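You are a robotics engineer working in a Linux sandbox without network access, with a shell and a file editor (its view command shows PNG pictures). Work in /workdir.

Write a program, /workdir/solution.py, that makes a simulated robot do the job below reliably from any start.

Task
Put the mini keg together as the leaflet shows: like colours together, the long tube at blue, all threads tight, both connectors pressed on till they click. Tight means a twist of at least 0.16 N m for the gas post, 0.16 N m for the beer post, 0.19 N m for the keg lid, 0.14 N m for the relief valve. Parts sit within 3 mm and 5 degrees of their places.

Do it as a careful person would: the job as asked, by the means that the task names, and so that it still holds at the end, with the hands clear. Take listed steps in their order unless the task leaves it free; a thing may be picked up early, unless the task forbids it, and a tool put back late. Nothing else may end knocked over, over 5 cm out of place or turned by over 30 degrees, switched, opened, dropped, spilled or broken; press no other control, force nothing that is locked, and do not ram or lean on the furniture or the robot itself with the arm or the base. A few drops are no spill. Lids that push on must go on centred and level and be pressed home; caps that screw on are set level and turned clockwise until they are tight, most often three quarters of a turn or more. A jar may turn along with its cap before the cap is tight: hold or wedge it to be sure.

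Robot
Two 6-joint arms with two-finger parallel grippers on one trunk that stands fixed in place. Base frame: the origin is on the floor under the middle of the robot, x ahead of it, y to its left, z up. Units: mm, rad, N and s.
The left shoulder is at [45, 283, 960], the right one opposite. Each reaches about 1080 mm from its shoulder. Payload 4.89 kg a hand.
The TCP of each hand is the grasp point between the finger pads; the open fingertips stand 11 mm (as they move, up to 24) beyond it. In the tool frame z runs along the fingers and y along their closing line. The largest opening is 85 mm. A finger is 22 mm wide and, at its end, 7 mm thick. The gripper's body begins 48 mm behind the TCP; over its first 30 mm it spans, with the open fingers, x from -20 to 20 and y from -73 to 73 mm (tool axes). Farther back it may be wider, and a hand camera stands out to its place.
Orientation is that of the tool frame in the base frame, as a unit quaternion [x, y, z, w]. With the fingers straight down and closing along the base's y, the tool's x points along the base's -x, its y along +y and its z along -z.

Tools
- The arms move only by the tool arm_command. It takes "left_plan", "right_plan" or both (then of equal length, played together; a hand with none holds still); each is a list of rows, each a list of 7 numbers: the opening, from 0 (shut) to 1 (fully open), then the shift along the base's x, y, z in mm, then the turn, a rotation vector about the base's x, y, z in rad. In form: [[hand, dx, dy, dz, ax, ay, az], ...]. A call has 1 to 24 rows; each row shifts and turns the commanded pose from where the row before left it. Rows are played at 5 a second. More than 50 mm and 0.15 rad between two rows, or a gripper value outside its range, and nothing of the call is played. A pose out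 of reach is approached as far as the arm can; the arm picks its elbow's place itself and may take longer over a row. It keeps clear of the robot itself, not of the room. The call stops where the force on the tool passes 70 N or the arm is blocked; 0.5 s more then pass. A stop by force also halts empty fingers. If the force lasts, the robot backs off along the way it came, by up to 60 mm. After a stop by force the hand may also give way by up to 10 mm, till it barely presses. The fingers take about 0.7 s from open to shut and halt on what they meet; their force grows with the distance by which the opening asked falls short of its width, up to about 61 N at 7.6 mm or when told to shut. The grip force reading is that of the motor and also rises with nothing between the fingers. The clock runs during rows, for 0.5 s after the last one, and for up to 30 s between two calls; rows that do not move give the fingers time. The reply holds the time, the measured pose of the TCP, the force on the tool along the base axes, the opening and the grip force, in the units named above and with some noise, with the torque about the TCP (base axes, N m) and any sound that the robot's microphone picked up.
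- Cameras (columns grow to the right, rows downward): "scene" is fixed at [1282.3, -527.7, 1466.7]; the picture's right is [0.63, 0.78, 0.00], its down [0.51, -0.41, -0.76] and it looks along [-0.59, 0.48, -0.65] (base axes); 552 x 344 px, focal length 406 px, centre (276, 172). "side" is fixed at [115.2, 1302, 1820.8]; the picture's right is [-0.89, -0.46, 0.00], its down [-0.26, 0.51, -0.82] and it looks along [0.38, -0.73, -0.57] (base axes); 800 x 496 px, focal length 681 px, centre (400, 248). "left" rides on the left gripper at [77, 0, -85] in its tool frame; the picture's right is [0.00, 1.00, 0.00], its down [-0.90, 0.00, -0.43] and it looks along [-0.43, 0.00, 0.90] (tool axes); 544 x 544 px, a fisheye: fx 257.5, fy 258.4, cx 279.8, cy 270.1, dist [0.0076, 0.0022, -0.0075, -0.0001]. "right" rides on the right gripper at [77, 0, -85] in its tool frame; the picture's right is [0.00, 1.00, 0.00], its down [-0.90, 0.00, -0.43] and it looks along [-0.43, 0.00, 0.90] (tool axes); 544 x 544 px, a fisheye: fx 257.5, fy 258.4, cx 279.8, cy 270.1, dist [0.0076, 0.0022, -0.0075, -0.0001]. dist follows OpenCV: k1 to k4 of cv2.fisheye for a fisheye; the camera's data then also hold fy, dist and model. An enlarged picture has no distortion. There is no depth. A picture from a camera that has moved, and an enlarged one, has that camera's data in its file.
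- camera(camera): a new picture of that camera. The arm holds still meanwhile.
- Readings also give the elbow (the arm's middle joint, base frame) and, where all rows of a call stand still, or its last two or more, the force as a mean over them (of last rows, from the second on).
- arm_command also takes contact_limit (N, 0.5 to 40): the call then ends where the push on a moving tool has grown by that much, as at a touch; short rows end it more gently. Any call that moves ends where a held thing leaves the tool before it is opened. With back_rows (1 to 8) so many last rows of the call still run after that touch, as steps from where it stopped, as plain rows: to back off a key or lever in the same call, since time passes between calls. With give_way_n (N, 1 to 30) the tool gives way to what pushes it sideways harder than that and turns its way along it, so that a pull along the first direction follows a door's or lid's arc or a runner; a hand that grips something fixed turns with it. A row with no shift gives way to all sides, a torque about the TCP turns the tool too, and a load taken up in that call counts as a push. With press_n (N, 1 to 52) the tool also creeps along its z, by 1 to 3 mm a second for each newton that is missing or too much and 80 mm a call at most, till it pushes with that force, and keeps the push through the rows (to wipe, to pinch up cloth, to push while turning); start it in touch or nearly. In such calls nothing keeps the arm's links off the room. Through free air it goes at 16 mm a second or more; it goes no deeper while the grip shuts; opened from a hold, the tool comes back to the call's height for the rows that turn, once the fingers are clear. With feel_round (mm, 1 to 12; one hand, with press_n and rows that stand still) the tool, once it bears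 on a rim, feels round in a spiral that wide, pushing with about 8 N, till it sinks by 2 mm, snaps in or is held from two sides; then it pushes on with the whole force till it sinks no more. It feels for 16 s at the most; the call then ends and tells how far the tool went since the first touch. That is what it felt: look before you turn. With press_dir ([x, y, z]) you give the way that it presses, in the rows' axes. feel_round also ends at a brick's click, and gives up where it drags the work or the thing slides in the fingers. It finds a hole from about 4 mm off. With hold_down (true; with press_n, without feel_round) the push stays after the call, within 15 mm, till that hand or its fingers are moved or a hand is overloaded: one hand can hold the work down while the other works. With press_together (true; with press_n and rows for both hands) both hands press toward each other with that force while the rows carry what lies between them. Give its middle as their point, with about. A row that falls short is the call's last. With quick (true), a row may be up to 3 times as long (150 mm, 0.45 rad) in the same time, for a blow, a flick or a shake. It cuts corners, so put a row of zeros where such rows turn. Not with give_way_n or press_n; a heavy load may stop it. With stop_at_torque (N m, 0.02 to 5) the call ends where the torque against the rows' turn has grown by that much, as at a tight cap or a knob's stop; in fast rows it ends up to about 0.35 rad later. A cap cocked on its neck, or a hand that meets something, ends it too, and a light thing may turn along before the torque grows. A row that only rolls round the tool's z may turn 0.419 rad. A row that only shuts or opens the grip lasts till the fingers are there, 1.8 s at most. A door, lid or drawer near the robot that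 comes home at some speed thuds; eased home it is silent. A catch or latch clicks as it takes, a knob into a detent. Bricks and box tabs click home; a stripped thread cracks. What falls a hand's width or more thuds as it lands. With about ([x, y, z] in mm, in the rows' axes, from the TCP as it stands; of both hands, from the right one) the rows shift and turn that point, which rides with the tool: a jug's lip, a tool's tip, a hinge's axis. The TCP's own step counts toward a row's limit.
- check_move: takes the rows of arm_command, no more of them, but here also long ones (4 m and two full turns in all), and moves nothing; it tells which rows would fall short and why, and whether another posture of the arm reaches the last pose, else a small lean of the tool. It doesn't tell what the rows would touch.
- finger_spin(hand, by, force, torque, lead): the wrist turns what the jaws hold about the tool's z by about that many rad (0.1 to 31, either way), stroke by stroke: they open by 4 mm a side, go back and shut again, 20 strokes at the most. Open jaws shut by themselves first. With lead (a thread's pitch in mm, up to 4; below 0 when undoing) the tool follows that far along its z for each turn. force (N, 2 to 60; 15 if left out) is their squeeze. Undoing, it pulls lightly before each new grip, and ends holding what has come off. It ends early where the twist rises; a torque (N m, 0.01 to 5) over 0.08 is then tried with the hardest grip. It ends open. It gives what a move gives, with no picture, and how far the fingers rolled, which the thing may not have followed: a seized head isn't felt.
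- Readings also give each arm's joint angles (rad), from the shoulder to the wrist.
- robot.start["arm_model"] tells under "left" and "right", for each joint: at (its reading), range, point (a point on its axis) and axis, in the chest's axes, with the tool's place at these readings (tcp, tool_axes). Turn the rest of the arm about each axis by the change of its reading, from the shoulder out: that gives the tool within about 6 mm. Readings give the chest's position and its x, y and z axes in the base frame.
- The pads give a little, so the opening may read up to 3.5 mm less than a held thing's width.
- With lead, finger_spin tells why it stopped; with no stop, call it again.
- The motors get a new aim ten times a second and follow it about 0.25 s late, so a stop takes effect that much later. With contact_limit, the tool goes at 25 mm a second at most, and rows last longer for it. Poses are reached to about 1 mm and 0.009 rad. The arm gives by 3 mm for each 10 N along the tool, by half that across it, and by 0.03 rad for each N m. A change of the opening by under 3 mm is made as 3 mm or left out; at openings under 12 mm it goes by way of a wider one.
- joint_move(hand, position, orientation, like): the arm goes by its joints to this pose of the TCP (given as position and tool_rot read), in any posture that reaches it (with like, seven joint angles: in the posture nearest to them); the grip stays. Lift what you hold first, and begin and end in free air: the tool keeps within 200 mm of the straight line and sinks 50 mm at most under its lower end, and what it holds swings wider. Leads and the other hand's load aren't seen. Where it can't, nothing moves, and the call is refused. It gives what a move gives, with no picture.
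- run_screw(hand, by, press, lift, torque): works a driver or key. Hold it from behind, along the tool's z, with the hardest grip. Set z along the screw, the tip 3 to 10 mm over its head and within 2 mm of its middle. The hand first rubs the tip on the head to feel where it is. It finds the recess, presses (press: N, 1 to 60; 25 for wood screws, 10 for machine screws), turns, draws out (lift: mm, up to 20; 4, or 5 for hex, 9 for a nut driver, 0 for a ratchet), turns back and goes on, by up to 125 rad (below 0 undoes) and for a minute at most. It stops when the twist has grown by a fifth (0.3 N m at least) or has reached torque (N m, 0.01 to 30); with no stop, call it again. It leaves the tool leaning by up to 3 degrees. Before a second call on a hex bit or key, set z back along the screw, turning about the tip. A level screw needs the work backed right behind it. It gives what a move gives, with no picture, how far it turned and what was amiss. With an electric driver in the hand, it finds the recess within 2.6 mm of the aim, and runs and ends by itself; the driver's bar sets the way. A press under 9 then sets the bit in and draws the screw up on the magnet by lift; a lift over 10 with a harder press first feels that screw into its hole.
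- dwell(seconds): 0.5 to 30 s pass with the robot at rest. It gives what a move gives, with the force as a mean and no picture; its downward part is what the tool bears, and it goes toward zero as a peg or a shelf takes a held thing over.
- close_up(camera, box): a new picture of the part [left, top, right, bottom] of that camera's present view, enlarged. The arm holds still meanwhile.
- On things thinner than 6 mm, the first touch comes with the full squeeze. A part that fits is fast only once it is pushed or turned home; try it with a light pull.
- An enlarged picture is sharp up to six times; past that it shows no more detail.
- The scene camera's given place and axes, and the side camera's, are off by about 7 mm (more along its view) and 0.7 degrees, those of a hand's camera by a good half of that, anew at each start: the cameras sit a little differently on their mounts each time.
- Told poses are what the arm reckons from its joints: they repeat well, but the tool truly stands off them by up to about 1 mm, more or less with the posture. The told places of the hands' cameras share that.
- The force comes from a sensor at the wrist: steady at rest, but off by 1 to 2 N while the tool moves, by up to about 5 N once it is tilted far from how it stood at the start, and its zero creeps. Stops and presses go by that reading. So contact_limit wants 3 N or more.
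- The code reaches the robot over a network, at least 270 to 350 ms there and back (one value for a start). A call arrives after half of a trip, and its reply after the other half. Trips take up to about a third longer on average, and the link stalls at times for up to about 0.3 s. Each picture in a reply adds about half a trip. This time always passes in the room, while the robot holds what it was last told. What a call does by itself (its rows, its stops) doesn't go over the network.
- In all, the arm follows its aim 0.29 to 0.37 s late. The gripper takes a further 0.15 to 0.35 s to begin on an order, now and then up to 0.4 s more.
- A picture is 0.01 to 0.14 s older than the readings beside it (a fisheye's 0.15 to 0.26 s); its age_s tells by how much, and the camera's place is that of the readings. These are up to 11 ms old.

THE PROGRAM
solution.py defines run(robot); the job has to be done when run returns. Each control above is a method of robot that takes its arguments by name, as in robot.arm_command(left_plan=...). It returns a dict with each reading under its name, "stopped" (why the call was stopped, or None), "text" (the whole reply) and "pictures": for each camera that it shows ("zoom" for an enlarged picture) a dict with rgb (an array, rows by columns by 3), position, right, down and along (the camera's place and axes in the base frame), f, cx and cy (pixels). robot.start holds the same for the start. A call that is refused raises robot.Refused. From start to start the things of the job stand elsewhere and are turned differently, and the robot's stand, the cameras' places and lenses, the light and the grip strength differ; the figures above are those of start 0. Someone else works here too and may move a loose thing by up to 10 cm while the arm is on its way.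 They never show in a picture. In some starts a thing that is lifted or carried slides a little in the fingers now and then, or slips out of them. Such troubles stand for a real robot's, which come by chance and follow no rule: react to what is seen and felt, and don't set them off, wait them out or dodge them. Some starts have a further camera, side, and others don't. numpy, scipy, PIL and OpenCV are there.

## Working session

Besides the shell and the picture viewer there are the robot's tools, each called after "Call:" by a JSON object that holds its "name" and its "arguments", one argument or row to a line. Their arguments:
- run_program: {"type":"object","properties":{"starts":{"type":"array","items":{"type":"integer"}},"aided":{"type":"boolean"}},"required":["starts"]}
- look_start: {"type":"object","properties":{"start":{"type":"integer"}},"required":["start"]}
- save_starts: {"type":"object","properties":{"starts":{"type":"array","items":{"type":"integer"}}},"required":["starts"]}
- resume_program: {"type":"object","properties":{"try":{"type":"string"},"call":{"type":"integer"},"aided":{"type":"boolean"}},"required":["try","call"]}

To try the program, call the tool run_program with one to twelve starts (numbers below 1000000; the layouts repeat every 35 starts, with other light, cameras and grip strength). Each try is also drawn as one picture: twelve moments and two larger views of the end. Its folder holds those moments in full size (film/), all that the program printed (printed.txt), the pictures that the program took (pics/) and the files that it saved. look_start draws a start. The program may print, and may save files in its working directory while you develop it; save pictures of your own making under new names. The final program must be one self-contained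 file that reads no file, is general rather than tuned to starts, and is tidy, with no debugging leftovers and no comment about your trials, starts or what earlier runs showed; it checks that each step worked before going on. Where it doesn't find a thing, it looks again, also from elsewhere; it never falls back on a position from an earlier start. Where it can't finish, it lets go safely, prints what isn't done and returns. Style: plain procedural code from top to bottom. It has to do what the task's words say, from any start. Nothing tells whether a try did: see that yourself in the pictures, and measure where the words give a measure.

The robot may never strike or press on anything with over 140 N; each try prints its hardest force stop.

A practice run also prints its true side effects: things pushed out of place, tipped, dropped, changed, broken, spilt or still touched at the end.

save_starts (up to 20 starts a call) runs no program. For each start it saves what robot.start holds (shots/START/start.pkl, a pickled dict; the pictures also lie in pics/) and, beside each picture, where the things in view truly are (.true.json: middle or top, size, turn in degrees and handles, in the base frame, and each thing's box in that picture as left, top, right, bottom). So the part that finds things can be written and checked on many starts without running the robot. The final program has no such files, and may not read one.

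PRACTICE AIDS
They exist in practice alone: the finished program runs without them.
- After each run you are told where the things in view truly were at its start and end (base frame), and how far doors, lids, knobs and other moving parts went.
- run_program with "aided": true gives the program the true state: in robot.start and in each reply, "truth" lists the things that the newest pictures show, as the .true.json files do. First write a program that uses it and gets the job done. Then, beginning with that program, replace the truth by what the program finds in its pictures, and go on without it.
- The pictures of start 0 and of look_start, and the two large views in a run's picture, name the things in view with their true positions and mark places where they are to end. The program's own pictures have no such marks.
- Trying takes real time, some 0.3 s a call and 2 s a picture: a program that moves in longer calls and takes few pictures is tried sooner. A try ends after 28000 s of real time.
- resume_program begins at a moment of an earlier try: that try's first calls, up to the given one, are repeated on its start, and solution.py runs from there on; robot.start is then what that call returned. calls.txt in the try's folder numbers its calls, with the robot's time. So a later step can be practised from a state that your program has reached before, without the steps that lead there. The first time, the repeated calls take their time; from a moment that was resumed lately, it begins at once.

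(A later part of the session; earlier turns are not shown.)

```bash
cd /workdir; cat src/1_base.py src/2_fit.py
```

```text
"""Puts the mini keg together: dip tubes, poppets, posts, lid, relief valve, connectors.

Lengths are in mm, angles in rad. A pose is a 4 x 4 matrix. A part's frame has its
origin in the middle of its lower end and z along its axis, upward when it is fitted.
"""
import collections
import itertools

import cv2
import numpy as np
from scipy import ndimage
from scipy.spatial import cKDTree
from scipy.spatial.transform import Rotation

UP = np.array([0.0, 0.0, 1.0])
DEG = np.pi / 180


# ---------------------------------------------------------------- geometry

def unit(v):
    return v / np.maximum(np.linalg.norm(v, axis=-1, keepdims=True), 1e-9)


def length(v):
    return np.linalg.norm(v, axis=-1)


def dot(a, b):
    return np.sum(a * b, axis=-1)


def ramp(x, zero, one):
    return np.clip((x - zero) / (one - zero), 0, 1)


def frame(place=(0, 0, 0), turn=(0, 0, 0)):
    """Poses from places and rotation vectors, one or many."""
    place, turn = np.broadcast_arrays(np.asarray(place, float), np.asarray(turn, float))
    poses = np.zeros(place.shape[:-1] + (4, 4))
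    matrices = Rotation.from_rotvec(turn.reshape(-1, 3).copy()).as_matrix()
    poses[..., :3, :3] = matrices.reshape(place.shape[:-1] + (3, 3))
    poses[..., :3, 3] = place
    poses[..., 3, 3] = 1
    return poses


def about(axis, angle):
    """Poses that only turn, about the axis number 0, 1 or 2."""
    return frame(turn=np.multiply.outer(angle, np.eye(3)[axis]))


def shifted(pose, shift):
    return frame(shift) @ pose


def carry(pose, points):
    """Points given in a pose's frame, in the frame that the pose is given in."""
    return points @ np.swapaxes(pose[..., :3, :3], -1, -2) + pose[..., None, :3, 3]


def point(pose, local):
    return pose[..., :3, :3] @ np.asarray(local, float) + pose[..., :3, 3]


def turn_between(first, second):
    turn = second[..., :3, :3] @ np.swapaxes(first[..., :3, :3], -1, -2)
    return Rotation.from_matrix(turn).as_rotvec()


def lean(pose):
    return np.arccos(np.clip(pose[..., 2, 2], -1, 1))


def wrap(angle):
    return (angle + np.pi) % (2 * np.pi) - np.pi


def grid(*axes):
    return np.stack(np.meshgrid(*axes, indexing="ij"), axis=-1).reshape(-1, len(axes)).astype(float)


def circle(count):
    return np.arange(count) * 2 * np.pi / count


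inverse = np.linalg.inv


# ---------------------------------------------------------------- the things' shapes

RED, BLUE, GREEN, DARK, MINT, METAL, PLAIN, BRASS = range(8)
PLATE, PLATE_RADIUS = 140.0, 75.7
GAS_PORT, BEER_PORT, NECK = np.array([(-46, -36, PLATE), (46, -36, PLATE), (0, 28, PLATE)])


def lathe(rows, pose=np.eye(4)):
    """A round body. Rows run from bottom to top: height, radius, paint up to the next row."""
    z, r, paint = np.array(rows, float).T
    run = unit(np.stack([np.diff(r), np.diff(z)], axis=1))
    return {"z": z, "r": r, "paint": paint.astype(int), "run": run, "pose": pose,
            "lengths": np.hypot(np.diff(r), np.diff(z))}


def tube_shape(top):
    return [lathe([(0, 0, DARK), (0, 2.7, METAL), (2, 3.85, METAL), (top - 6.8, 3.85, DARK), (top - 6.6, 4.05, DARK),
                   (top - 4, 4.05, METAL), (top - 3, 3.85, METAL), (top - 3, 6.85, METAL), (top, 6.85, METAL),
                   (top, 2.5, DARK), (top, 0, DARK)])]


def post_shape(paint):
    return [lathe([(0, 0, DARK), (0, 8.6, METAL), (0, 13.5, METAL), (1.1, 13.8, METAL), (11.7, 13.8, METAL),
                   (13.1, 13.6, paint), (19.4, 13.6, METAL), (24.1, 8.5, METAL), (34.1, 8.6, paint),
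                   (36.9, 8.6, METAL), (40, 8.4, METAL), (43, 7, METAL), (43, 2.7, DARK), (43, 0, DARK)])]


def connector_shape(paint, body):
    return [lathe([(0, 0, PLAIN), (0, 9.9, paint), (0, 15.5, paint), (14, 15.5, paint), (14, 12.5, body),
                   (40.5, 12.5, body), (42, 11, body), (42, 0, body)]),
            lathe([(12, 6, METAL), (20, 6, METAL), (20, 3.9, METAL), (34.5, 3.7, METAL), (34.5, 0, METAL)],
                  frame((0, 0, 31), (-np.pi / 2, 0, 0)))]


def poppet_shape():
    return [lathe([(0, 0, METAL), (0, 0.6, METAL), (2.6, 2.1, METAL), (5.5, 2.1, METAL), (5.5, 4.7, METAL),
                   (21.1, 4.7, DARK), (23, 4.8, METAL), (26.1, 2, METAL), (29.1, 2, METAL), (29.1, 0, METAL)])]


def lid_shape():
    return [lathe([(0, 0, PLAIN), (0, 25, METAL), (0, 28.9, PLAIN), (17.3, 28.7, PLAIN), (19, 27.8, PLAIN),
                   (20, 26.2, PLAIN), (20, 4.8, METAL), (29, 4.8, METAL), (30, 4, METAL), (30, 0, METAL)])]


def valve_shape():
    return [lathe([(0, 0, DARK), (0, 5.2, BRASS), (0, 8, BRASS), (12.3, 8, GREEN), (12.3, 12.5, GREEN),
                   (24, 12.6, GREEN), (25.2, 11.9, GREEN), (26, 10.6, GREEN), (26, 0, GREEN)])]


def keg_shape():
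    stubs = [lathe([(0, 16.4, paint), (0, 8.8, PLAIN), (14, 8.8, METAL), (14, 4, DARK), (14, 0, DARK)], frame(port))
             for paint, port in ((RED, GAS_PORT), (BLUE, BEER_PORT))]
    return [lathe([(0, 87, PLAIN), (PLATE - 12.4, 84.3, PLAIN), (PLATE, PLATE_RADIUS, METAL), (PLATE, 0, METAL)]),
            lathe([(0, 25, METAL), (14, 25, METAL), (14, 21.7, PLAIN), (14, 0, PLAIN)], frame(NECK))] + stubs


# A part's shape and port, and heights of its lower end over the keg's plate: where it first meets its seat,
# under which it may be let go, to which the hand must be able to take it, where it then rests, and where it ends.
Part = collections.namedtuple("Part", "shape port mouth safe deep loose home")
PARTS = {
    "short tube": Part(tube_shape(43), GAS_PORT, 14, 2.5, 1, -26, -26),
    "long tube": Part(tube_shape(141), BEER_PORT, 14, -89.5, -91, -124, -124),
    "gas poppet": Part(poppet_shape(), GAS_PORT, 17, 15, 10.7, 11.5, 11.5),
    "beer poppet": Part(poppet_shape(), BEER_PORT, 17, 15, 10.7, 11.5, 11.5),
    "gas post": Part(post_shape(RED), GAS_PORT, 41.5, 12.6, 11.2, 6.5, 2),
    "beer post": Part(post_shape(BLUE), BEER_PORT, 41.5, 10, 8.5, 6.5, 2),
    "lid": Part(lid_shape(), NECK, 14, 10.5, 9, 6.7, 1),
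    "valve": Part(valve_shape(), NECK, 31, 28.5, 27, 25.7, 21),
    "gas connector": Part(connector_shape(RED, METAL), GAS_PORT, 45, 41, 39.5, 36.5, 24),
    "beer connector": Part(connector_shape(BLUE, DARK), BEER_PORT, 45, 41, 39.5, 36.5, 24),
}
FAINT = {"gas connector": 0.75, "lid": 0.8}  # how well the edges of pale, rounded parts show, against those of the others


def inside(shape, points):
    """Which points, given in the shape's frame, lie in it."""
    found = np.zeros(points.shape[:-1], bool)
    for body in shape:
        local = (points - body["pose"][:3, 3]) @ body["pose"][:3, :3]
        heights = body["z"] + 1e-6 * np.arange(len(body["z"]))
        radius = np.interp(local[..., 2], heights, body["r"], left=0, right=0)
        found |= np.hypot(local[..., 0], local[..., 1]) < radius - 0.05
    return found


def hidden(shape, points, eye):
    steps = np.geomspace(0.6, 70, 20)[:, None, None]
    return inside(shape, points + steps * unit(eye - points)).any(axis=0)


def revolve(angle, radial, axial):
    return np.stack(np.broadcast_arrays(radial * np.cos(angle), radial * np.sin(angle), axial), axis=-1)


def along_profile(body, spacing, most=1000):
    """Even steps along a body's profile: segment number, height, radius."""
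    counts = np.minimum(np.round(body["lengths"] / spacing + 0.3), most).astype(int)
    segment = np.repeat(np.arange(len(counts)), counts)
    share = np.concatenate([(np.arange(n) + 0.5) / max(n, 1) for n in counts])
    return (segment, body["z"][segment] + share * np.diff(body["z"])[segment],
            body["r"][segment] + share * np.diff(body["r"])[segment])


def round_rings(radii, spacing):
    """Even steps round circles: circle number, angle."""
    counts = np.ceil(2 * np.pi * radii / spacing).astype(int)
    return np.repeat(np.arange(len(counts)), counts), np.concatenate([circle(n) for n in counts if n])


def skin(shape, spacing):
    """Points spread over a shape's surface, with their normals and paints."""
    pieces = []
    for body in shape:
        segment, z, r = along_profile(body, spacing)
        ring, angle = round_rings(r, spacing)
        run = body["run"][segment[ring]]
        pieces.append((carry(body["pose"], revolve(angle, r[ring], z[ring])),
                       revolve(angle, run[:, 1], -run[:, 0]) @ body["pose"][:3, :3].T,
                       body["paint"][segment[ring]]))
    points, normals, paints = (np.concatenate(column) for column in zip(*pieces))
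    bare = ~inside(shape, points + 0.5 * normals)
    return points[bare], normals[bare], paints[bare]


def paint_marks(shape):
    """Some points of each paint on a shape, with normals and paints. Brass is left out, as it looks like the table."""
    points, normals, paints = skin(shape, 1.5)
    paints[paints == PLAIN] = METAL
    shuffled = np.random.default_rng(0).permutation(len(paints))
    chosen = np.concatenate([shuffled[paints[shuffled] == paint][:120 if paint == METAL else 50] for paint in range(METAL + 1)])
    return points[chosen], normals[chosen], paints[chosen]


def outline(shape, eye, spacing):
    """The edges that a shape shows to an eye: points, tangents, a way across, the paints on both sides."""
    pieces = []
    for body in shape:
        local_eye = point(inverse(body["pose"]), eye)
        ring, angle = round_rings(body["r"], spacing)
        points = revolve(angle, body["r"][ring], body["z"][ring])
        facing, across, paints = [], [], []
        for segment in (ring - 1, ring):
            real = (segment >= 0) & (segment < len(body["run"]))
            run = body["run"][segment * real]
            facing.append(real & (dot(revolve(angle, run[:, 1], -run[:, 0]), unit(local_eye - points)) > 0.02))
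            across.append(revolve(angle, run[:, 0], run[:, 1]) * facing[-1][:, None])
            paints.append(np.where(facing[-1], body["paint"][segment * real], PLAIN))
        shows = (facing[0] | facing[1]) & ((paints[0] != paints[1]) | (dot(across[0], across[1]) < 0.75))
        rims = [x[shows] for x in (points, revolve(angle + np.pi / 2, 1, 0), across[0] + across[1],
                                   np.stack(paints, axis=1))]

        segment, z, r = along_profile(body, spacing, 20)
        outward, upward = body["run"][segment, 1], -body["run"][segment, 0]
        graze = (outward * r + upward * (z - local_eye[2])) / (outward * length(local_eye[:2]) + 1e-9)
        keep = np.tile(np.flatnonzero((abs(graze) < 1) & (outward > 0.05)), 2)
        sign = np.repeat([-1, 1], len(keep) // 2)
        angle = np.arctan2(local_eye[1], local_eye[0]) + sign * np.arccos(graze[keep])
        flanks = [revolve(angle, r[keep], z[keep]), revolve(angle, -upward[keep], outward[keep]),
                  revolve(angle, outward[keep], upward[keep]),
                  np.stack([body["paint"][segment[keep]], np.full(len(keep), PLAIN)], axis=1)]
        axes = body["pose"][:3, :3].T
        for points, tangents, across, paints in (rims, flanks):
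            pieces.append((carry(body["pose"], points), tangents @ axes, across @ axes, paints))
    columns = [np.concatenate(column) for column in zip(*pieces)]
    seen = ~hidden(shape, columns[0], eye)
    return [column[seen] for column in columns]


def straight_edges(ends, eye, count, paints):
    """Straight edges, given by their ends, in the form that outline gives."""
    points = np.linspace(ends[:, 0], ends[:, 1], count, axis=1).reshape(-1, 3)
    tangents = np.repeat(unit(ends[:, 1] - ends[:, 0]), count, axis=0)
    return points, tangents, unit(np.cross(tangents, eye - points)), np.tile(paints, (len(points), 1))


# ---------------------------------------------------------------- pictures

def camera_pose(picture):
    pose = frame(picture["position"])
    pose[:3, :3] = np.stack([picture["right"], picture["down"], picture["along"]], axis=1)
    return pose


def hues(rgb):
    """Warmth (red over green) and yellowness (green over blue), which shade hardly changes."""
    return -np.diff(np.log(rgb.astype(np.float32) + 12), axis=-1)


def paint_maps(rgb, cast):
    """How much each pixel looks like each paint, from 0 to 255."""
    smooth = cv2.GaussianBlur(rgb.astype(np.float32), (0, 0), 0.8)
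    warm, yellow = np.moveaxis(hues(smooth) - np.float32(cast), -1, 0)
    light = smooth.max(axis=2)
    maps = np.zeros((METAL + 1,) + light.shape, np.float32)
    maps[RED] = ramp(warm - yellow, 0.3, 0.6) * ramp(warm, 0.45, 0.7)
    maps[BLUE] = ramp(-warm - yellow, 0.3, 0.6)
    maps[GREEN] = ramp(-warm, 0.2, 0.4) * ramp(yellow, 0.1, 0.3)
    maps[DARK] = ramp(light / np.percentile(light[::4, ::4], 70), 0.5, 0.3)
    maps[MINT] = ramp(warm, 0.08, 0.02) * ramp(warm, -0.3, -0.2) * ramp(yellow - warm, 0.11, 0.18)
    maps[METAL] = ramp(abs(warm + yellow), 0.62, 0.38) * (1 - maps[MINT]) * (1 - maps[GREEN])
    return (255 * maps).astype(np.uint8)


def make_view(picture, pose, cast=(0, 0)):
    rgb = np.ascontiguousarray(picture["rgb"], np.uint8)
    return {"rgb": rgb, "maps": paint_maps(rgb, cast), "cast": cast, "pose": pose, "dist": picture.get("dist"),
            "focal": np.array([picture["f"], picture.get("fy", picture["f"])]),
            "centre": np.array([picture["cx"], picture["cy"]]) - 0.5, "free": np.ones(rgb.shape[:2], np.uint8)}


def project(view, points):
    local = (points - view["pose"][:3, 3]) @ view["pose"][:3, :3]
    if view["dist"] is None:
        flat = local[..., :2] / np.maximum(local[..., 2:], 1.0)
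    else:
        angle = np.arctan2(length(local[..., :2]), local[..., 2])[..., None]
        flat = unit(local[..., :2]) * angle * np.polyval([*view["dist"][::-1], 1], np.minimum(angle, 1.3) ** 2)
    return flat * view["focal"] + view["centre"]


def pixels_per_mm(view, place):
    return view["focal"][0] / length(place - view["pose"][:3, 3])


def blot(image, view, centres, radii, value):
    """Paints balls into an image as a camera without distortion sees them."""
    depths = (centres - view["pose"][:3, 3]) @ view["pose"][:3, 2]
    discs = np.column_stack([project(view, centres), radii * view["focal"][0] / np.maximum(depths, 1)])
    for column, row, radius in np.rint(discs[(depths > 20) & (abs(discs).max(axis=1) < 2000)]).astype(int).tolist():
        cv2.circle(image, (column, row), radius, value, -1)


def sample(image, pixels):
    """An image's values at a 2D array of pixels; zero outside it."""
    return cv2.remap(image, pixels.astype(np.float32), None, cv2.INTER_LINEAR)


def sample_blurred(image, pixels, blur):
    """Like sample, from a softened image."""
    size = np.array(image.shape[1::-1])
    low = np.clip(pixels.min(axis=(0, 1)) - 3 * blur - 1, 0, size - 2).astype(int)
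    high = np.clip(pixels.max(axis=(0, 1)) + 3 * blur + 2, low + 2, size).astype(int)
    patch = image[low[1]:high[1], low[0]:high[0]].astype(np.float32)
    return cv2.remap(cv2.GaussianBlur(patch, (0, 0), blur), (pixels - low).astype(np.float32), None,
                     cv2.INTER_LINEAR, borderMode=cv2.BORDER_REPLICATE)


# ---------------------------------------------------------------- fitting shapes to pictures

def find_edges(view, edges, pose, reach, nudge):
    """Looks across each expected edge for the real one: points, normals, misses in mm, strengths."""
    points, tangents, across, paints = edges(view, point(inverse(pose), view["pose"][:3, 3]))
    if not len(points):
        return points, points[:, :2], points[:, 0], points[:, 0]
    points = carry(pose, points)
    pixels = project(view, points)
    tangent = unit(project(view, points + 0.1 * tangents @ pose[:3, :3].T) - pixels)
    normal = tangent[:, ::-1] * [1, -1]
    normal *= np.where(dot(project(view, points + 0.1 * across @ pose[:3, :3].T) - pixels, normal) < 0, -1, 1)[:, None]
    scale = pixels_per_mm(view, points.mean(axis=0))
    step = max(reach * scale / 10, 0.5)
    steps = np.arange(-12, 13) * step
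    lines = (pixels + nudge * scale)[:, None] + steps[:, None] * normal[:, None]
    colours = sample_blurred(view["rgb"], lines, 0.8 * max(step, 1))
    change = length(colours[:, 3:-1] - colours[:, 1:-3]) / (colours[:, 2:-2].mean(axis=2) + 60) / min(step, 1)
    maps = np.stack([sample(layer, lines) for layer in view["maps"]]) / np.float32(255)
    each = np.arange(len(points))
    gate = np.zeros_like(change)
    known = (paints < METAL) & (paints[:, :1] != paints[:, 1:])
    for side, sign in ((0, 1), (1, -1)):
        layer = np.pad(maps[np.minimum(paints[:, side], METAL), each], ((0, 0), (1, 1)), mode="edge")
        gate = np.maximum(gate, known[:, side, None] * ramp(sign * (layer[:, :-6] - layer[:, 6:]), -0.05, 0.4))
    gate[~known.any(axis=1)] = 0.6
    peaks = (change[:, 1:-1] >= change[:, :-2]) & (change[:, 1:-1] >= change[:, 2:])
    free = sample(view["free"], lines)
    strength = (gate * change / (change + 0.12))[:, 1:-1] * peaks * free[:, 3:-3]
    best = np.argmax(strength * np.exp(-0.5 * (np.arange(-9, 10) / 7) ** 2), axis=1)
    before, top, after = (change[each, best + k] for k in range(3))
    finer = np.clip(0.5 * (after - before) / np.maximum(2 * top - before - after, 1e-6), -0.5, 0.5)
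    seen = free[:, 12] > 0
    return points[seen], normal[seen], ((best - 9 + finer) * step / scale)[seen], strength[each, best][seen]


def edge_scores(views, edges, poses, reach, damping):
    """For each pose, the share of its edges that the pictures show right there; with damping, few edges count less."""
    scores = np.zeros(len(poses))
    for view, (index, pose) in itertools.product(views, enumerate(poses)):
        _, _, miss, strength = find_edges(view, edges, pose, reach, 0)
        scores[index] += np.sum(strength * np.exp(-4.1 * (miss / reach) ** 2)) / (len(miss) + damping)
    return scores / len(views)


def fit(views, edges, pose, middle, spread, reaches):
    """Moves a pose till its edges lie on those of the pictures; gives it, and how well they do (0 to 1).

    spread tells how far the pose may be off: shifts of its point `middle` and turns, in its own axes.
    Each picture may be nudged a little, as the told places of the cameras are not exact.
    """
    start = pose
    nudges = np.zeros((len(views), 2))
    doubts = [max(0.1, 0.004 * (length(view["pose"][:3, 3] - point(pose, middle)) - 190)) for view in views]
    stiffness = 1 / np.square(np.concatenate([spread, np.repeat(doubts, 2) if len(views) > 1 else (1e-3, 1e-3)]))
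    for reach in np.repeat(reaches, 2):
        pivot = point(pose, middle)
        slopes, misses, weights, matches = [], [], [], []
        for number, view in enumerate(views):
            points, normal, miss, strength = find_edges(view, edges, pose, reach, nudges[number])
            if len(points) < 10:
                continue
            axes = pose[:3, :3].T[:, None]
            motions = np.concatenate([axes + 0 * points, np.cross(axes, points - pivot)])
            scale = pixels_per_mm(view, points.mean(axis=0))
            slope = np.zeros((len(points), len(stiffness)))
            slope[:, :6] = dot(project(view, points + 1e-3 * motions) - project(view, points), normal).T * 1e3 / scale
            slope[:, 6 + 2 * number:8 + 2 * number] = normal
            slopes.append(slope)
            misses.append(miss)
            weights.append(strength ** 2 * 4000 / max(len(points), 60))
            matches.append(strength * np.exp(-0.5 * (miss / max(0.25, 0.8 / scale)) ** 2))
        if not slopes:
            return start, 0.0
        slope, miss, weight = np.concatenate(slopes), np.concatenate(misses), np.concatenate(weights)
        gone = np.concatenate([(pivot - point(start, middle)) @ pose[:3, :3], turn_between(start, pose) @ pose[:3, :3],
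                               nudges.ravel()])
        change = np.zeros(len(stiffness))
        for width in (1, 0.6, 0.4, 0.3, 0.3):
            trust = weight / (1 + ((miss - slope @ change) / (width * reach)) ** 2) ** 2
            change = np.linalg.solve((slope.T * trust) @ slope + np.diag(stiffness),
                                     slope.T @ (trust * miss) - stiffness * gone)
        pose = pose @ frame(middle + change[:3], change[3:6]) @ frame(-middle)
        nudges += change[6:].reshape(-1, 2)
    return pose, float(np.mean(np.concatenate(matches)))
```

```bash
cd /workdir; cat src/3_robot.py
```

```text
# ---------------------------------------------------------------- the arms

HANDS = ("left", "right")
OTHER = {"left": "right", "right": "left"}
SIDE = {"left": 1, "right": -1}
UPPER_ARM, FOREARM, WRIST_OFFSET, WRIST_LINK, HAND_LENGTH = 425.0, 392.0, 134.0, 100.0, 242.0
WIDEST = 85.0
DOWNWARD = about(1, np.pi)
CAMERA_MOUNT = frame((77, 0, -85), (0, -np.arcsin(0.43), 0)) @ about(2, np.pi / 2)

cell = {}  # all that is known of the robot and the things on the table


class GivingUp(Exception):
    """The job cannot be finished; the message tells why."""


def shoulder(hand):
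    return np.add(cell["reading"]["chest position"], (60, 420 * SIDE[hand], 0))


def posture(hand, poses):
    """For tool poses: the angles pan, pitch, sway and roll, the arm's stretch, and the wrist's joints."""
    along = poses[..., :3, 2]
    centre = poses[..., :3, 3] - HAND_LENGTH * along
    way = centre - shoulder(hand)
    pan = np.arctan2(way[..., 1], way[..., 0]) + SIDE[hand] * np.arcsin(np.minimum(WRIST_OFFSET / length(way[..., :2]), 1))
    out, left = revolve(pan, 1, 0), revolve(pan + np.pi / 2, 1, 0)
    link = unit(np.cross(along, left))
    angles = np.stack([pan, -np.arctan2(link[..., 2], dot(link, out)), np.arcsin(np.clip(dot(along, left), -1, 1)),
                       np.arctan2(dot(link, poses[..., :3, 1]), -dot(link, poses[..., :3, 0]))], axis=-1)
    bend = centre - WRIST_LINK * link
    forearm_end = bend + SIDE[hand] * WRIST_OFFSET * left
    return angles, length(forearm_end - shoulder(hand)), np.stack([centre, bend, forearm_end], axis=-2)


def strain(hand, poses):
    """How near poses are to the arm's limits: 0 when easy, 1 or more when out of reach."""
    angles, stretch, _ = posture(hand, poses)
    pan, pitch, sway, roll = np.moveaxis(angles, -1, 0)
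    return np.max([0 * pan, (stretch - 760) / 50, (380 - stretch) / 100, (pitch - 0.7) / 0.4, (-pitch - 1.2) / 0.4,
                   (abs(sway) - 0.8) / 0.35, (abs(roll) - 2.5) / 0.35, (abs(pan) - 1.7) / 0.3], axis=0)


def fingertip(opening):
    """How far the fingertips stand beyond the TCP."""
    return np.sqrt(55.1 ** 2 - (opening / 2 - 6.6) ** 2) - 30.3


def hand_balls(opening):
    """Balls that fill the hand, in the tool frame: rows of x, y, z and radius."""
    half, tip = opening / 2, fingertip(opening)
    finger = np.concatenate([grid((-7.7, -2.6, 2.6, 7.7), [half + 3.3], tip - np.linspace(3.3, 34, 6), [3.3]),
                             grid((-10.9, 10.9), (half, half + 6.6), [tip], [0]),
                             grid((-3, 3), [half + 7], tip - np.array([17, 23]), [5]),
                             grid((-2, 2), [half + 8], tip - np.array([30, 37]), [7]),
                             grid((-12, 0, 12), [half + 7], tip - np.array([50, 62]), [9]),
                             grid((-3, 3), [half + 17], [tip - 55], [9]),
                             grid((-3, 3), [half / 2 + 26], [tip - 82], [19]),
                             [(0, 18, -70, 24)]]
                            + [np.linspace((x, half + 27, tip - 57, 11), (x, half / 8 + 57, tip - 98, 11), 5)
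                               for x in (-12, 0, 12)])
    body = [(0, 0, -85, 43), (0, 0, -115, 48), (0, 0, -160, 50), (0, 0, -200, 50), (80, 0, -92, 30), (50, 0, -115, 32)]
    return np.concatenate([finger, finger * [1, -1, 1, 1], body])


# ---------------------------------------------------------------- keeping clear

TABLE = 740.0
BOARD_SIZE = np.array([260.0, 160.0, 9.0])


def depth_in(oblong, size, points):
    """How far inside an oblong's rim points are, seen from above; below zero outside it."""
    local = (points - oblong[:3, 3]) @ oblong[:3, :2]
    return np.min(size[:2] / 2 - abs(local), axis=-1)


def ground(points, radius=0.0):
    """The height of the table or board under points."""
    raised = np.zeros(np.shape(points)[:-1], bool)
    for board in cell["boards"]:
        raised = raised | (depth_in(board, BOARD_SIZE, points) > -radius)
    return TABLE + BOARD_SIZE[2] * raised


def support(points, radius=0.0):
    """The height of what a part would rest on: the ground or the keg's plate."""
    over_keg = length((points - cell["things"]["keg"]["pose"][:3, 3])[..., :2]) < PLATE_RADIUS
    return np.where(over_keg, TABLE + PLATE, ground(points, radius))


def known_clouds(without):
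    """Points on all that stands on the table, but for some things. A missing part counts where it was last seen."""
    clouds = list(cell["fixtures"])
    for name, thing in cell["things"].items():
        pose = thing["last seen"] if thing["pose"] is None else thing["pose"]
        if pose is not None and name not in (*without, *cell["fitted"], cell["held"]):
            clouds.append(carry(pose, thing["cloud"]))
    return clouds


def obstacles(hand, without=()):
    """A search tree of points on everything that a hand has to keep off."""
    idle = tool_pose(OTHER[hand])
    column = revolve(circle(16)[:, None], 120, np.arange(-30, 330, 40)).reshape(-1, 3)
    clouds = [column + idle[:3, 3], column + posture(OTHER[hand], idle)[2][1] - 60 * UP]
    return cKDTree(np.concatenate(clouds + known_clouds(without)), balanced_tree=False)


def clearance(hand, poses, opening, tree, floor=True):
    """For each tool pose, the gap left by hand, wrist and load; at most 40 mm."""
    balls = hand_balls(opening)
    if cell["held"]:
        thing = cell["things"][cell["held"]]
        load = carry(thing["grip"], thing["cloud"][::6])
        balls = np.concatenate([balls, np.column_stack([load, np.zeros(len(load))])])
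    return ball_clearance(hand, poses, balls, tree, floor)


def ball_clearance(hand, poses, balls, tree, floor):
    centres = np.concatenate([carry(poses, balls[:, :3]), posture(hand, poses)[2]], axis=-2)
    radii = np.concatenate([balls[:, 3], (72, 72, 72)])
    gaps = np.full(centres.shape[:-1], 40.0)
    for group in (radii < 10, radii >= 10):
        gaps[..., group] = tree.query(centres[..., group, :], distance_upper_bound=radii[group].max() + 40)[0] - radii[group]
    above = centres[..., 2] - radii - ground(centres, radii)
    return np.minimum(np.minimum(gaps, np.where(floor | (radii >= 10), above, 40)).min(axis=-1), 40)


# ---------------------------------------------------------------- moving

def tool_pose(hand):
    reading = cell["reading"]
    return frame(reading[hand + "_position"], Rotation.from_quat(reading[hand + "_tool_rot"]).as_rotvec())


def heard(sound):
    return any(line.startswith("heard") and sound in line for line in cell["reading"]["text"].splitlines())


def jaw_gap(hand):
    return cell["reading"][hand + "_gripper_width"]


def between(hand, start, goal, shift=40.0, turn=0.14):
    """Poses from one to another, in a straight line, with the wrist's joints turning evenly."""
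    angles = posture(hand, np.stack([start, goal]))[0]
    count = int(max(length(goal[:3, 3] - start[:3, 3]) / shift, length(turn_between(start, goal)) / turn)) + 1
    while True:
        steps = np.linspace(angles[0], angles[1], count + 1)
        poses = frame(np.linspace(start[:3, 3], goal[:3, 3], count + 1),
                      Rotation.from_euler("ZYX", steps[:, :3]).as_rotvec()) @ DOWNWARD @ about(2, steps[:, 3])
        if length(turn_between(poses[:-1], poses[1:])).max() <= turn:
            return poses
        count += 1


def play(hand, steps, **options):
    """Plays rows of shifts and turns; tells why they were stopped, or None."""
    rows = [[cell["opening"][hand] / WIDEST] + [float(value) for value in step] for step in steps]
    for first in range(0, len(rows), 24):
        cell["reading"] = cell["robot"].arm_command(**{hand + "_plan": rows[first:first + 24]}, **options)
        if cell["reading"]["stopped"]:
            cell["aim"][hand] = tool_pose(hand)
            break
    return cell["reading"]["stopped"]


def move(hand, *goals, speed=40.0, rest=0, **options):
    """Moves through poses by `speed` mm a row, then stands for `rest` rows.

    The arm turns in steps of about a degree, so turns count from the last aim, not from the reading.
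    """
    here, steps = tool_pose(hand), []
    if length(turn_between(here, cell["aim"][hand])) < 0.03:
        here[:3, :3] = cell["aim"][hand][:3, :3]
    for start, goal in zip((here,) + goals, goals):
        poses = between(hand, start, goal, speed)
        steps += [np.zeros(6)] * bool(steps)
        steps += list(np.column_stack([np.diff(poses[:, :3, 3], axis=0), turn_between(poses[:-1], poses[1:])]))
    cell["aim"][hand] = goals[-1]
    return play(hand, steps + [np.zeros(6)] * rest, **options)


def nudge(hand, shift, speed=15.0, rest=0, **options):
    """Shifts the tool without turning it."""
    count = int(length(shift) / speed) + 1
    return play(hand, [np.append(shift / count, np.zeros(3))] * count + [np.zeros(6)] * rest, **options)


def steer(hand, spot, target):
    """Shifts the tool till a spot that rides with it is as near a target as the arm's steps allow; gives the miss."""
    for tolerance in (0.4, 0.55, 0.7, 0.8, np.inf):
        miss = target - point(tool_pose(hand), spot)
        if length(miss[:2]) < tolerance and abs(miss[2]) < tolerance + 0.15:
            break
        if nudge(hand, miss, speed=5, rest=1, contact_limit=10):
            break
    return length(miss)


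def set_jaws(hand, opening):
    cell["opening"][hand] = float(np.clip(opening, 0, WIDEST))
    play(hand, np.zeros((3, 6)))


def route(hand, goal):
    """Corner poses of a free way to a goal, or None.

    A narrow way is taken only where there is no roomy one. A load is kept low, and over the table if it can be.
    """
    start, tree = tool_pose(hand), obstacles(hand)
    opening = max(jaw_gap(hand), cell["opening"][hand])
    margins = clearance(hand, np.stack([start, goal]), opening, tree) - 2
    if margins[1] < -1.7:
        return None
    heights = np.arange(min(start[2, 3], goal[2, 3]) + 40, TABLE + 480, 25 if cell["held"] else 50)
    detours = sorted(itertools.product(heights, (0, 60, 150)), key=lambda way: way[0] + 2 * way[1] * bool(cell["held"]))
    for room, (height, pull) in itertools.product((22, 9), [(0, 0)] + detours):
        corners = [goal]
        if height:
            corners = [shifted(end, max(height - end[2, 3], 0) * UP + pull * unit((shoulder(hand) - end[:3, 3]) * (1, 1, 0)))
                       for end in (start, goal) if pull or height > end[2, 3]] + corners
        poses = np.concatenate([between(hand, a, b, 15, 0.12) for a, b in zip([start] + corners, corners)])
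        if strain(hand, poses).max() > max(1.05, strain(hand, start) + 0.01):
            continue
        gone = np.cumsum(np.append(0, length(np.diff(point(poses, (80, 0, 0)), axis=0))))
        needed = np.minimum(np.minimum(margins[0] + room * gone / 150, margins[1] + room * (gone[-1] - gone) / 150), room)
        if np.all(clearance(hand, poses, opening, tree) >= needed):
            return corners
    return None


def park(hand):
    home = frame(shoulder(hand) + (380, 20 * SIDE[hand], 150)) @ DOWNWARD
    if length(tool_pose(hand)[:3, 3] - home[:3, 3]) > 10:
        move(hand, *(route(hand, home) or [shifted(tool_pose(hand), 100 * UP), home]))


def travel(hand, goal, rest=0):
    """Takes the hand round all obstacles to a pose; tells whether it got there."""
    park(OTHER[hand])
    corners = route(hand, goal)
    if corners is None:
        return False
    stopped = move(hand, *corners, speed=32 if cell["held"] else 48, rest=rest)
    if stopped and "force" in stopped:
        print("  KNOCK", tool_pose(hand)[:3, 3])  # DEBUG
        nudge(hand, 80 * UP, speed=5, contact_limit=20)
        cell["knocks"] += 1
        if cell["knocks"] > 2:
            raise GivingUp("the hands keep striking something unseen")
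    reached = tool_pose(hand)
    return length(reached[:3, 3] - goal[:3, 3]) < 5 and length(turn_between(reached, goal)) < 0.03


# ---------------------------------------------------------------- looking

def mask_fingers(view, tool):
    """Marks what the fingers hide of a picture, leaving the slit between them free."""
    half = view["opening"] / 2
    balls = hand_balls(view["opening"])
    balls = balls[(balls[:, 2] > -80) & (balls[:, 3] > 4)]
    slim = balls[:, 3] < 10
    balls[slim, 1] = np.copysign(np.maximum(abs(balls[slim, 1]), half + balls[slim, 3] + 1), balls[slim, 1])
    blot(view["free"], view, carry(tool, balls[:, :3]), balls[:, 3] + 0.5, 0)
    pad = grid((-11.3, 11.3), (-0.4, 7.1), (0.4, -38)) + (0, half, fingertip(view["opening"]))
    for corners in (pad, pad * (1, -1, 1)):
        cv2.fillConvexPoly(view["free"], cv2.convexHull(np.rint(project(view, carry(tool, corners))).astype(np.int32)), 0)


def snapshot(hand, target, radius):
    """An enlarged picture, by a hand's camera, of what lies within a radius of a point."""
    tool, lens = tool_pose(hand), cell["lens"][hand]
    lens["pose"] = tool @ cell["mount"][hand]
    size = np.array(lens["rgb"].shape[1::-1])
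    half = np.clip(radius * pixels_per_mm(lens, target), size[0] / 12, size[0] / 3)
    middle = np.clip(project(lens, target), half, size - half)
    box = [int(value) for value in (*(middle - half), *(middle + half))]
    picture = cell["robot"].close_up(camera=hand, box=box)["pictures"]["zoom"]
    aim = inverse(tool @ CAMERA_MOUNT) @ camera_pose(picture)
    aim[:3, 3] = 0
    view = make_view(picture, lens["pose"] @ aim, cell["cast"][hand])
    view.update(hand=hand, tool=tool, opening=jaw_gap(hand))
    mask_fingers(view, tool)
    view["beside fingers"] = view["free"].copy()
    if cell["held"]:
        thing = cell["things"][cell["held"]]
        blot(view["free"], view, carry(tool @ thing["grip"], thing["cloud"]), 1.5, 0)
    return view


def pad_edges(view, eye):
    """The straight edges of the finger pads, in the tool frame, in the form that outline gives."""
    half, tip = view["opening"] / 2, fingertip(view["opening"])
    ends = np.array([[(-10.9, 0, -5), (-10.9, 0, -36)], [(-6, 0, 0), (6, 0, 0)], [(10.9, 6.6, -5), (10.9, 6.6, -36)],
                     [(10.9, 1.4, -5), (10.9, 1.4, -36)], [(10.05, 1, -2.3), (10.05, 5.6, -2.3)],
                     [(10.9, 2.5, -37.3), (10.9, 6, -37.3)], [(-10.9, 0.5, -37.3), (-10.9, 3, -37.3)]]) + (0, half, tip)
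    return straight_edges(np.concatenate([ends, ends * (1, -1, 1)]), eye, 10, (PLAIN, PLAIN))


def find_pads(views):
    """The tool's pose as pictures of its fingers show it, and how well it fits."""
    middle, spread = np.array([0, 0, 5.0]), np.array([8, 8, 8, 0.008, 0.008, 0.008])
    round_about = grid((-6, 0, 6), (-6, 0, 6), (-7, 0, 7)) @ CAMERA_MOUNT[:3, :3].T
    along_fingers = np.outer(np.arange(-12, 13, 3), UP)
    best = views[0]["tool"], 0
    for shifts in (round_about, along_fingers):
        rough = [fit(views, pad_edges, guess, middle, spread, (4, 2, 1))[0] for guess in best[0] @ frame(shifts)]
        best = max((fit(views, pad_edges, pose, middle, 3 * spread, (1, 0.7, 0.7)) for pose in rough), key=lambda found: found[1])
    return best


def calibrate(hand):
    """Finds how the camera truly sits on its hand, from pictures of the fingers; if unsure, again elsewhere."""
    park(hand)
    for enough in (0.33, 0.3, 0.27, 0.2):
        views = []
        for opening in (17, WIDEST):
            set_jaws(hand, opening)
            play(hand, np.zeros((2, 6)))
            views.append(snapshot(hand, point(tool_pose(hand), (0, 0, 0)), 55))
        for view in views:
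            view["pose"] = views[0]["tool"] @ inverse(view["tool"]) @ view["pose"]
            view["free"][:] = 1
        seen, match = find_pads(views)
        print("  calibrated", hand, round(match, 2))  # DEBUG
        if match > enough:
            cell["mount"][hand] = inverse(seen) @ views[0]["tool"] @ cell["mount"][hand]
            return
        nudge(hand, np.array([45.0, 0, 15]))
    raise GivingUp(f"the {hand} hand's camera does not show its fingers")


def viewpoints(hand, target, distance, wish):
    """Tool poses from which the hand's camera sees a point, best first; wish prices the ways of looking."""
    turns = grid(circle(18), np.array([-15, 0, 15, 30, 45]) * DEG, np.array([-25, 0, 25]) * DEG)
    poses = about(2, turns[:, 0]) @ about(1, turns[:, 1]) @ about(0, turns[:, 2]) @ DOWNWARD
    sight = point(about(1, -(18 if distance < 250 else 5) * DEG), UP)
    poses = frame(target) @ poses @ frame(-cell["mount"][hand][:3, 3] - distance * sight)
    fingertips = carry(poses, grid([0], (-WIDEST / 2, WIDEST / 2), [fingertip(0)]))
    poses = poses[(strain(hand, poses) < 0.95) & (fingertips[..., 2].min(axis=1) > TABLE + 55)]
    ways = poses[:, :3, :3] @ sight
    swing = abs(posture(hand, poses)[0] - posture(hand, tool_pose(hand))[0])[:, 1:].sum(axis=1)
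    order = np.argsort(wish(ways) + 0.08 * swing + 0.2 * strain(hand, poses))
    tree = obstacles(hand)
    for pose, way in zip(poses[order], ways[order]):
        line_of_sight = target - np.outer(np.arange(50, distance, 10), way)
        if clearance(hand, pose, WIDEST, tree) > 20 and tree.query(line_of_sight)[0].min() > 18:
            yield pose


def look(hand, target, distance, radius, others=(), slant=20 * DEG):
    """Pictures a point from above, at a slant and from another side than the other views; None if it can't."""
    def wish(ways):
        price = abs(np.arccos(-ways[:, 2]) - slant)
        for view in others:
            price += 2 * np.maximum(2 * slant - length(ways - unit(target - view["pose"][:3, 3])), 0)
        return price

    for pose in itertools.islice(viewpoints(hand, target, distance, wish), 4):
        if travel(hand, pose, rest=2):
            return snapshot(hand, target, radius)
    return None


def nearest_hand(place):
    return min(HANDS, key=lambda hand: length(place - shoulder(hand)))


def describe(name, shape, pose=None):
    cloud = np.concatenate([skin([body], 5 if body["r"].max() > 50 else 2)[0] for body in shape])
    return {"kind": name.split()[-1], "shape": shape, "cloud": cloud, "marks": paint_marks(shape),
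            "clarity": FAINT.get(name, 1), "pose": pose, "last seen": pose, "askew": False,
            "failed": [], "not at": [], "put at": []}


def set_up(robot):
    things = {name: describe(name, part.shape) for name, part in PARTS.items()}
    things["keg"] = describe("keg", keg_shape())
    cell.update(robot=robot, reading=robot.start, boards=[], fixtures=[], things=things, fitted={}, held=None, knocks=0, keg_doubts=0,
                opening={hand: WIDEST for hand in HANDS}, mount={hand: CAMERA_MOUNT for hand in HANDS},
                cast={hand: np.zeros(2) for hand in HANDS},
                lens={hand: make_view(robot.start["pictures"][hand], None) for hand in HANDS})
    cell["aim"] = {hand: tool_pose(hand) for hand in HANDS}
```

```bash
cd /workdir; cat src/7_seat.py src/8_fasten.py
```

```text
# ---------------------------------------------------------------- setting the parts on their seats

def sight_keg(hand, spot, shape):
    """Measures where the keg stands, by the hand that is over a spot of it; tells whether it is seen.

    After a doubt the keg is looked for afresh, so the next time a fainter match will do.
    """
    keg = cell["things"]["keg"]
    views = [snapshot(hand, point(keg["pose"], spot), 40), snapshot(hand, heart("keg", keg["pose"]), 80)]
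    spread = np.array([3, 3, 0.15, 1e-4, 1e-4, 0.03])
    pose, match = fit(views, shape_edges(shape, 1.2), keg["pose"], spot, spread, (4, 2, 1, 0.6))
    print("  keg", round(match, 2), point(pose, spot) - point(keg["pose"], spot))  # DEBUG
    [keep("seat", view, shape, pose) for view in views]  # DEBUG
    if match < 0.15 * 0.8 ** cell["keg_doubts"]:
        cell["keg_doubts"] += 1
        return False
    keg["pose"], cell["keg_doubts"] = pose, 0
    return True


def held_height(hand, name):
    return (tool_pose(hand) @ cell["things"][name]["grip"])[2, 3] - seat_pose(name, 0)[2, 3]


def tool_over_seat(name, tool, height):
    """The tool pose, near a given one, that holds a part upright at a height over its port."""
    grip = cell["things"][name]["grip"]
    pose = tool @ grip
    upright = frame(turn=unit(np.cross(pose[:3, 2], UP)) * lean(pose)) @ pose
    upright[:3, 3] = seat_pose(name, height)[:3, 3]
    return upright @ inverse(grip)


def lower_in(hand, name):
    """Lowers a part as far as seat and fingers allow, trying round about if it catches; tells whether it is in.

    The first post is kept just over its thread, to drop onto it: a jolt would topple the poppet beside it.
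    """
    thing, part = cell["things"][name], PARTS[name]
    cap, gently = thing["kind"] not in ("tube", "poppet"), name == "gas post"
    heights = np.arange(part.deep, part.loose - 3.1, -0.5)
    tools = shifted(tool_pose(hand), np.outer(heights - held_height(hand, name), UP))
    free = ball_clearance(hand, tools, hand_balls(thing["width"]), obstacles(hand), False) > 2.2
    lowest = part.deep if gently else heights[max(np.argmin(np.append(free, False)) - 1, 0)]
    entered = max(lowest, part.mouth - 8) if thing["kind"] == "tube" else lowest
    height = part.mouth + 3
    offsets = np.pad(revolve(3 * circle(8), 1.0 if cap else 1.4, 0), ((1, 1), (0, 0)))
    for number, offset in enumerate(offsets, 1):
        steer(hand, thing["grip"][:3, 3], seat_pose(name, height)[:3, 3] + offset)
        stopped = nudge(hand, (entered - held_height(hand, name)) * UP, speed=1.2, contact_limit=4)
        if not stopped and entered > lowest:
            axis = (tool_pose(hand) @ thing["grip"])[:3, 2]
            nudge(hand, (lowest - held_height(hand, name)) * axis, speed=3, contact_limit=8)
        if cap and held_height(hand, name) > part.safe and (not gently or number == len(offsets)):
            play(hand, np.zeros((2, 6)), press_n=5, press_dir=[0, 0, -1], feel_round=2.5)
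        height = held_height(hand, name)
        print("  lowered", name, bool(stopped), round(lowest, 1), (tool_pose(hand) @ thing["grip"])[:3, 3] - seat_pose(name, 0)[:3, 3], round(lean(tool_pose(hand) @ thing["grip"]) / DEG, 1))  # DEBUG
        if not holds(hand, thing["width"]):
            return False
        if height < part.safe or (thing["kind"] == "tube" and height < entered):
            return height < part.safe
        nudge(hand, 3 * UP)
        height += 3
    return False


def line_up(hand, name):
    """Carries a held part over its seat and sets it upright there; tells whether that worked.

    The grip is measured on both sides of the seat, so that no edge behind the part is taken for one of its own.
    """
    thing, hover = cell["things"][name], PARTS[name].mouth + 25
    for _ in range(3):
        price, tool = setting(hand, name, held_grip(name), obstacles(hand))
        print("  setting", round(price, 1), grip_tilt(thing["grip"]) / DEG)  # DEBUG
        if price == np.inf:
            return False
        planned, views = tool_over_seat(name, tool, hover), []
        aside = np.copysign(22, dot(tool[:3, 1], tool_pose(hand)[:3, 3] - tool[:3, 3])) * tool[:3, 1]
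        for shift in (aside, -aside):
            arrived = travel(hand, shifted(planned, shift), rest=2)
            if not holds(hand, thing["width"]):
                return False
            if arrived:
                views.append(grip_view(hand, name))
        if not views or not measure_grip(name, views):
            return False
        upright = tool_over_seat(name, tool, hover)
        if length(turn_between(planned, upright)) < 3 * DEG and abs(upright[2, 3] - planned[2, 3]) < 2:
            return not move(hand, upright, speed=10)
    return False


def set_on_seat(hand, name):
    """Lines a held part up with its seat and lowers it in; tells whether it went in."""
    part = PARTS[name]
    if not line_up(hand, name):
        return False
    nudge(hand, -18 * UP, speed=5, rest=2, contact_limit=5)
    seen = sight_keg(hand, part.port + min(part.mouth, 28) * UP, cell["things"]["keg"]["shape"])
    if seen and lower_in(hand, name):
        return True
    nudge(hand, (part.mouth + 25 - held_height(hand, name)) * UP, speed=5)
    if not seen:
        find_keg_again()
    return False


def find_keg_again():
    keg = cell["things"]["keg"]
    keg["last seen"] = keg["pose"]
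    if not find_again("keg", keg["pose"]):
        keg["pose"] = keg["last seen"]
        raise GivingUp("the keg cannot be found")


def keg_with(name, pose):
    """The keg's shape with a part on it."""
    keg = cell["things"]["keg"]
    return keg["shape"] + [dict(body, pose=inverse(keg["pose"]) @ pose @ body["pose"]) for body in PARTS[name].shape]


def find_barb(views, shape, pose):
    """Turns a connector about its axis till its barb lies where the pictures show it."""
    def edges(_, eye):
        columns = outline(shape[1:], eye, 0.8)
        seen = ~hidden(shape[:1], columns[0], eye)
        return [column[seen] for column in columns]

    poses = pose @ about(2, circle(180))
    return poses[edge_scores(views, edges, poses, 1.5, 200).argmax()]


def see_on_seat(name, trials, seated):
    """Measures a part on the keg from two sides; gives its pose, or None. All poses are in the keg's frame."""
    thing, keg = cell["things"][name], cell["things"]["keg"]
    for _ in range(3):
        thing["pose"] = keg["pose"] @ trials[-1]
        target = seat_pose(name, max(PARTS[name].loose + thing["shape"][0]["z"].max() - 25, 12))[:3, 3]
        views = look_with_any_hand(target, 200, 55, slant=40 * DEG)
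        views += look_with_any_hand(target, 200, 55, views, slant=30 * DEG)
        bare = [dict(view, free=view["free"].copy()) for view in views]
        for view in bare:
            cloud = carry(seated, thing["cloud"])
            blot(view["free"], view, carry(keg["pose"], cloud[cloud[:, 2] > PLATE]), 2, 0)
        spread = np.array([3, 3, 1, 1e-4, 1e-4, 0.03])
        keg_pose, keg_match = fit(bare, shape_edges(keg["shape"], 1.2), keg["pose"], PARTS[name].port, spread, (6, 3, 1.2, 0.6))
        if keg_match > 0.2:
            break
        print("  KEG LOST", round(keg_match, 2))  # DEBUG
        find_keg_again()

    def edges(_, eye):
        columns = outline(thing["shape"], eye, 0.8)
        seen = ~hidden(keg["shape"], carry(seated, columns[0]), point(seated, eye))
        return [column[seen] for column in columns]

    spread = np.array([1, 1, 4, 0.08, 0.08, 0.2])
    fits = [fit(views, edges, keg_pose @ trial, heart(name, np.eye(4)), spread, (3, 1.5, 0.7)) for trial in trials]
    pose, match = max(fits, key=lambda found: found[1])
    if thing["kind"] == "connector":
        pose, match = fit(views, edges, find_barb(views, thing["shape"], pose), heart(name, np.eye(4)), spread, (1, 0.7))
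    on_keg = inverse(keg_pose) @ pose
    print("  on seat", name, round(keg_match, 2), keg_pose[:3, 3] - keg["pose"][:3, 3], round(match, 2), on_keg[:3, 3] - PARTS[name].port, round(lean(pose) / DEG, 1), (turn_between(np.eye(4), on_keg)[2] / DEG).round(1))  # DEBUG
    [keep("on " + name, view, thing["shape"], pose) for view in views]  # DEBUG
    tell(cell["robot"], name)  # DEBUG
    keg["pose"] = shifted(keg_pose, (keg["pose"][2, 3] - keg_pose[2, 3]) * UP)
    thing["pose"] = keg["pose"] @ on_keg
    return on_keg if match > 0.185 * thing["clarity"] else None


# ---------------------------------------------------------------- fastening

# A threaded part's width, the height of the fingertips on it, its lead, and the twist in N m that counts as tight.
THREADS = {"post": (27.4, 3.5, 1.5, 0.16), "lid": (57.8, 5, 2.0, 0.19), "valve": (25.2, 12, 1.25, 0.14)}


def reach_from_above(name, opening, tips, yaws, turn=0.0):
    """Brings a hand straight down round a part on its seat, till the fingertips are so far over the part's lower end.

    Of the yaws, it takes the one that leaves the wrist most room for a turn. Gives the hand, or None.
    """
    thing, part = cell["things"][name], PARTS[name]
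    height = thing["pose"][2, 3] - seat_pose(name, 0)[2, 3]
    top = thing["shape"][0]["z"].max()
    tools = seat_pose(name, height + top + 10 + fingertip(opening)) @ about(2, yaws) @ DOWNWARD
    middle = frame(tools[0, :3, 3]) @ DOWNWARD
    hand = min(HANDS, key=lambda side: strain(side, middle) + 1e-4 * length(middle[:3, 3] - tool_pose(side)[:3, 3]))
    rolls = abs(posture(hand, np.stack([tools, tools @ about(2, -turn)]))[0][..., 3])
    cell["opening"][hand] = opening
    if not travel(hand, tools[np.argmin(np.maximum(rolls[0] + 0.2, rolls[1]))], rest=2):
        return None
    if not sight_keg(hand, part.port + (height + top / 2) * UP, keg_with(name, thing["pose"])):
        return None
    steer(hand, fingertip(opening) * UP, seat_pose(name, height + top + 6)[:3, 3])
    sinking = fingertip(max(opening - 14, 0)) - fingertip(opening)
    if nudge(hand, (tips + sinking - top - 6) * UP, speed=4, contact_limit=6):
        back_off(hand)
        return None
    return hand


def push_home(name):
    """Pushes a tube that sticks in its port down with the shut fingers."""
    hand = reach_from_above(name, 0, cell["things"][name]["shape"][0]["z"].max() + 3, circle(12))
    if hand:
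        nudge(hand, -40 * UP, speed=2, contact_limit=5)
        play(hand, np.zeros((10, 6)), press_n=25)
        back_off(hand)


def twist(hand):
    """The torque, in N m, with which something resists a clockwise turn of the tool."""
    return cell["reading"][hand + "_wrist_torque"][2]


def screw_down(name, loose):
    """Tightens a part, after running it down its thread if it is loose; tells whether the twist was reached.

    While it tightens, the hand also presses the keg onto the table, so that it cannot turn along.
    """
    width, tips, lead, tight = THREADS[cell["things"][name]["kind"]]
    hand = reach_from_above(name, width + 14, tips, circle(12))
    if hand is None:
        return False
    if loose:
        cell["reading"] = cell["robot"].finger_spin(hand=hand, by=25, lead=lead)
        cell["aim"][hand] = tool_pose(hand)
        tell(cell["robot"], name)  # DEBUG
    tool = tool_pose(hand)
    move(hand, tool @ about(2, -1 - posture(hand, tool)[0][3]), rest=2)
    idle, degrees, rising = twist(hand), 1, False
    set_jaws(hand, width - 12)
    play(hand, np.zeros((8, 6)), press_n=12, hold_down=True)
    for count in range(50):
        steps = [np.append(np.zeros(3), -DEG * UP)] * degrees + [np.zeros(6)] * 2
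        stopped = play(hand, steps, **({"stop_at_torque": 1.5 * tight} if degrees > 1 else {}))
        reached = twist(hand) - idle
        enough = reached > 1.7 * tight
        if (enough and degrees == 0) or posture(hand, tool_pose(hand))[0][3] > 2.7:
            break
        if stopped:
            play(hand, np.zeros((8, 6)), press_n=12, hold_down=True)
        rising = rising or stopped or reached > tight
        degrees = 0 if enough else 1 if rising or count < 2 else 8
    print("  twist", name, round(reached, 2), count)  # DEBUG
    cell["aim"][hand] = tool_pose(hand)
    back_off(hand)
    return reached > 1.4 * tight


def press_on(name, yaw, forces=(15, 28, 38, 45, 52)):
    """Turns a connector's barb to where the leaflet shows it and presses it ever harder; tells whether it clicked."""
    hand = reach_from_above(name, 39, 15.5, yaw + np.array([-0.5, 0.5]) * np.pi, -yaw)
    if hand is None:
        return False
    set_jaws(hand, 13)
    tool = tool_pose(hand)
    turned = frame(tool[:3, 3], -yaw * UP) @ frame(-tool[:3, 3]) @ tool
    move(hand, turned, rest=1)
    cell["things"][name]["pose"] = tool_pose(hand) @ inverse(tool) @ cell["things"][name]["pose"]
    clicked = False
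    for force in forces:
        if clicked or length(turn_between(tool_pose(hand), turned)) > 2.5 * DEG:
            break
        play(hand, np.zeros((12, 6)), press_n=force)
        clicked = heard("snap") or heard("click")
        print("  pressed", force, clicked)  # DEBUG
    back_off(hand)
    return clicked
```

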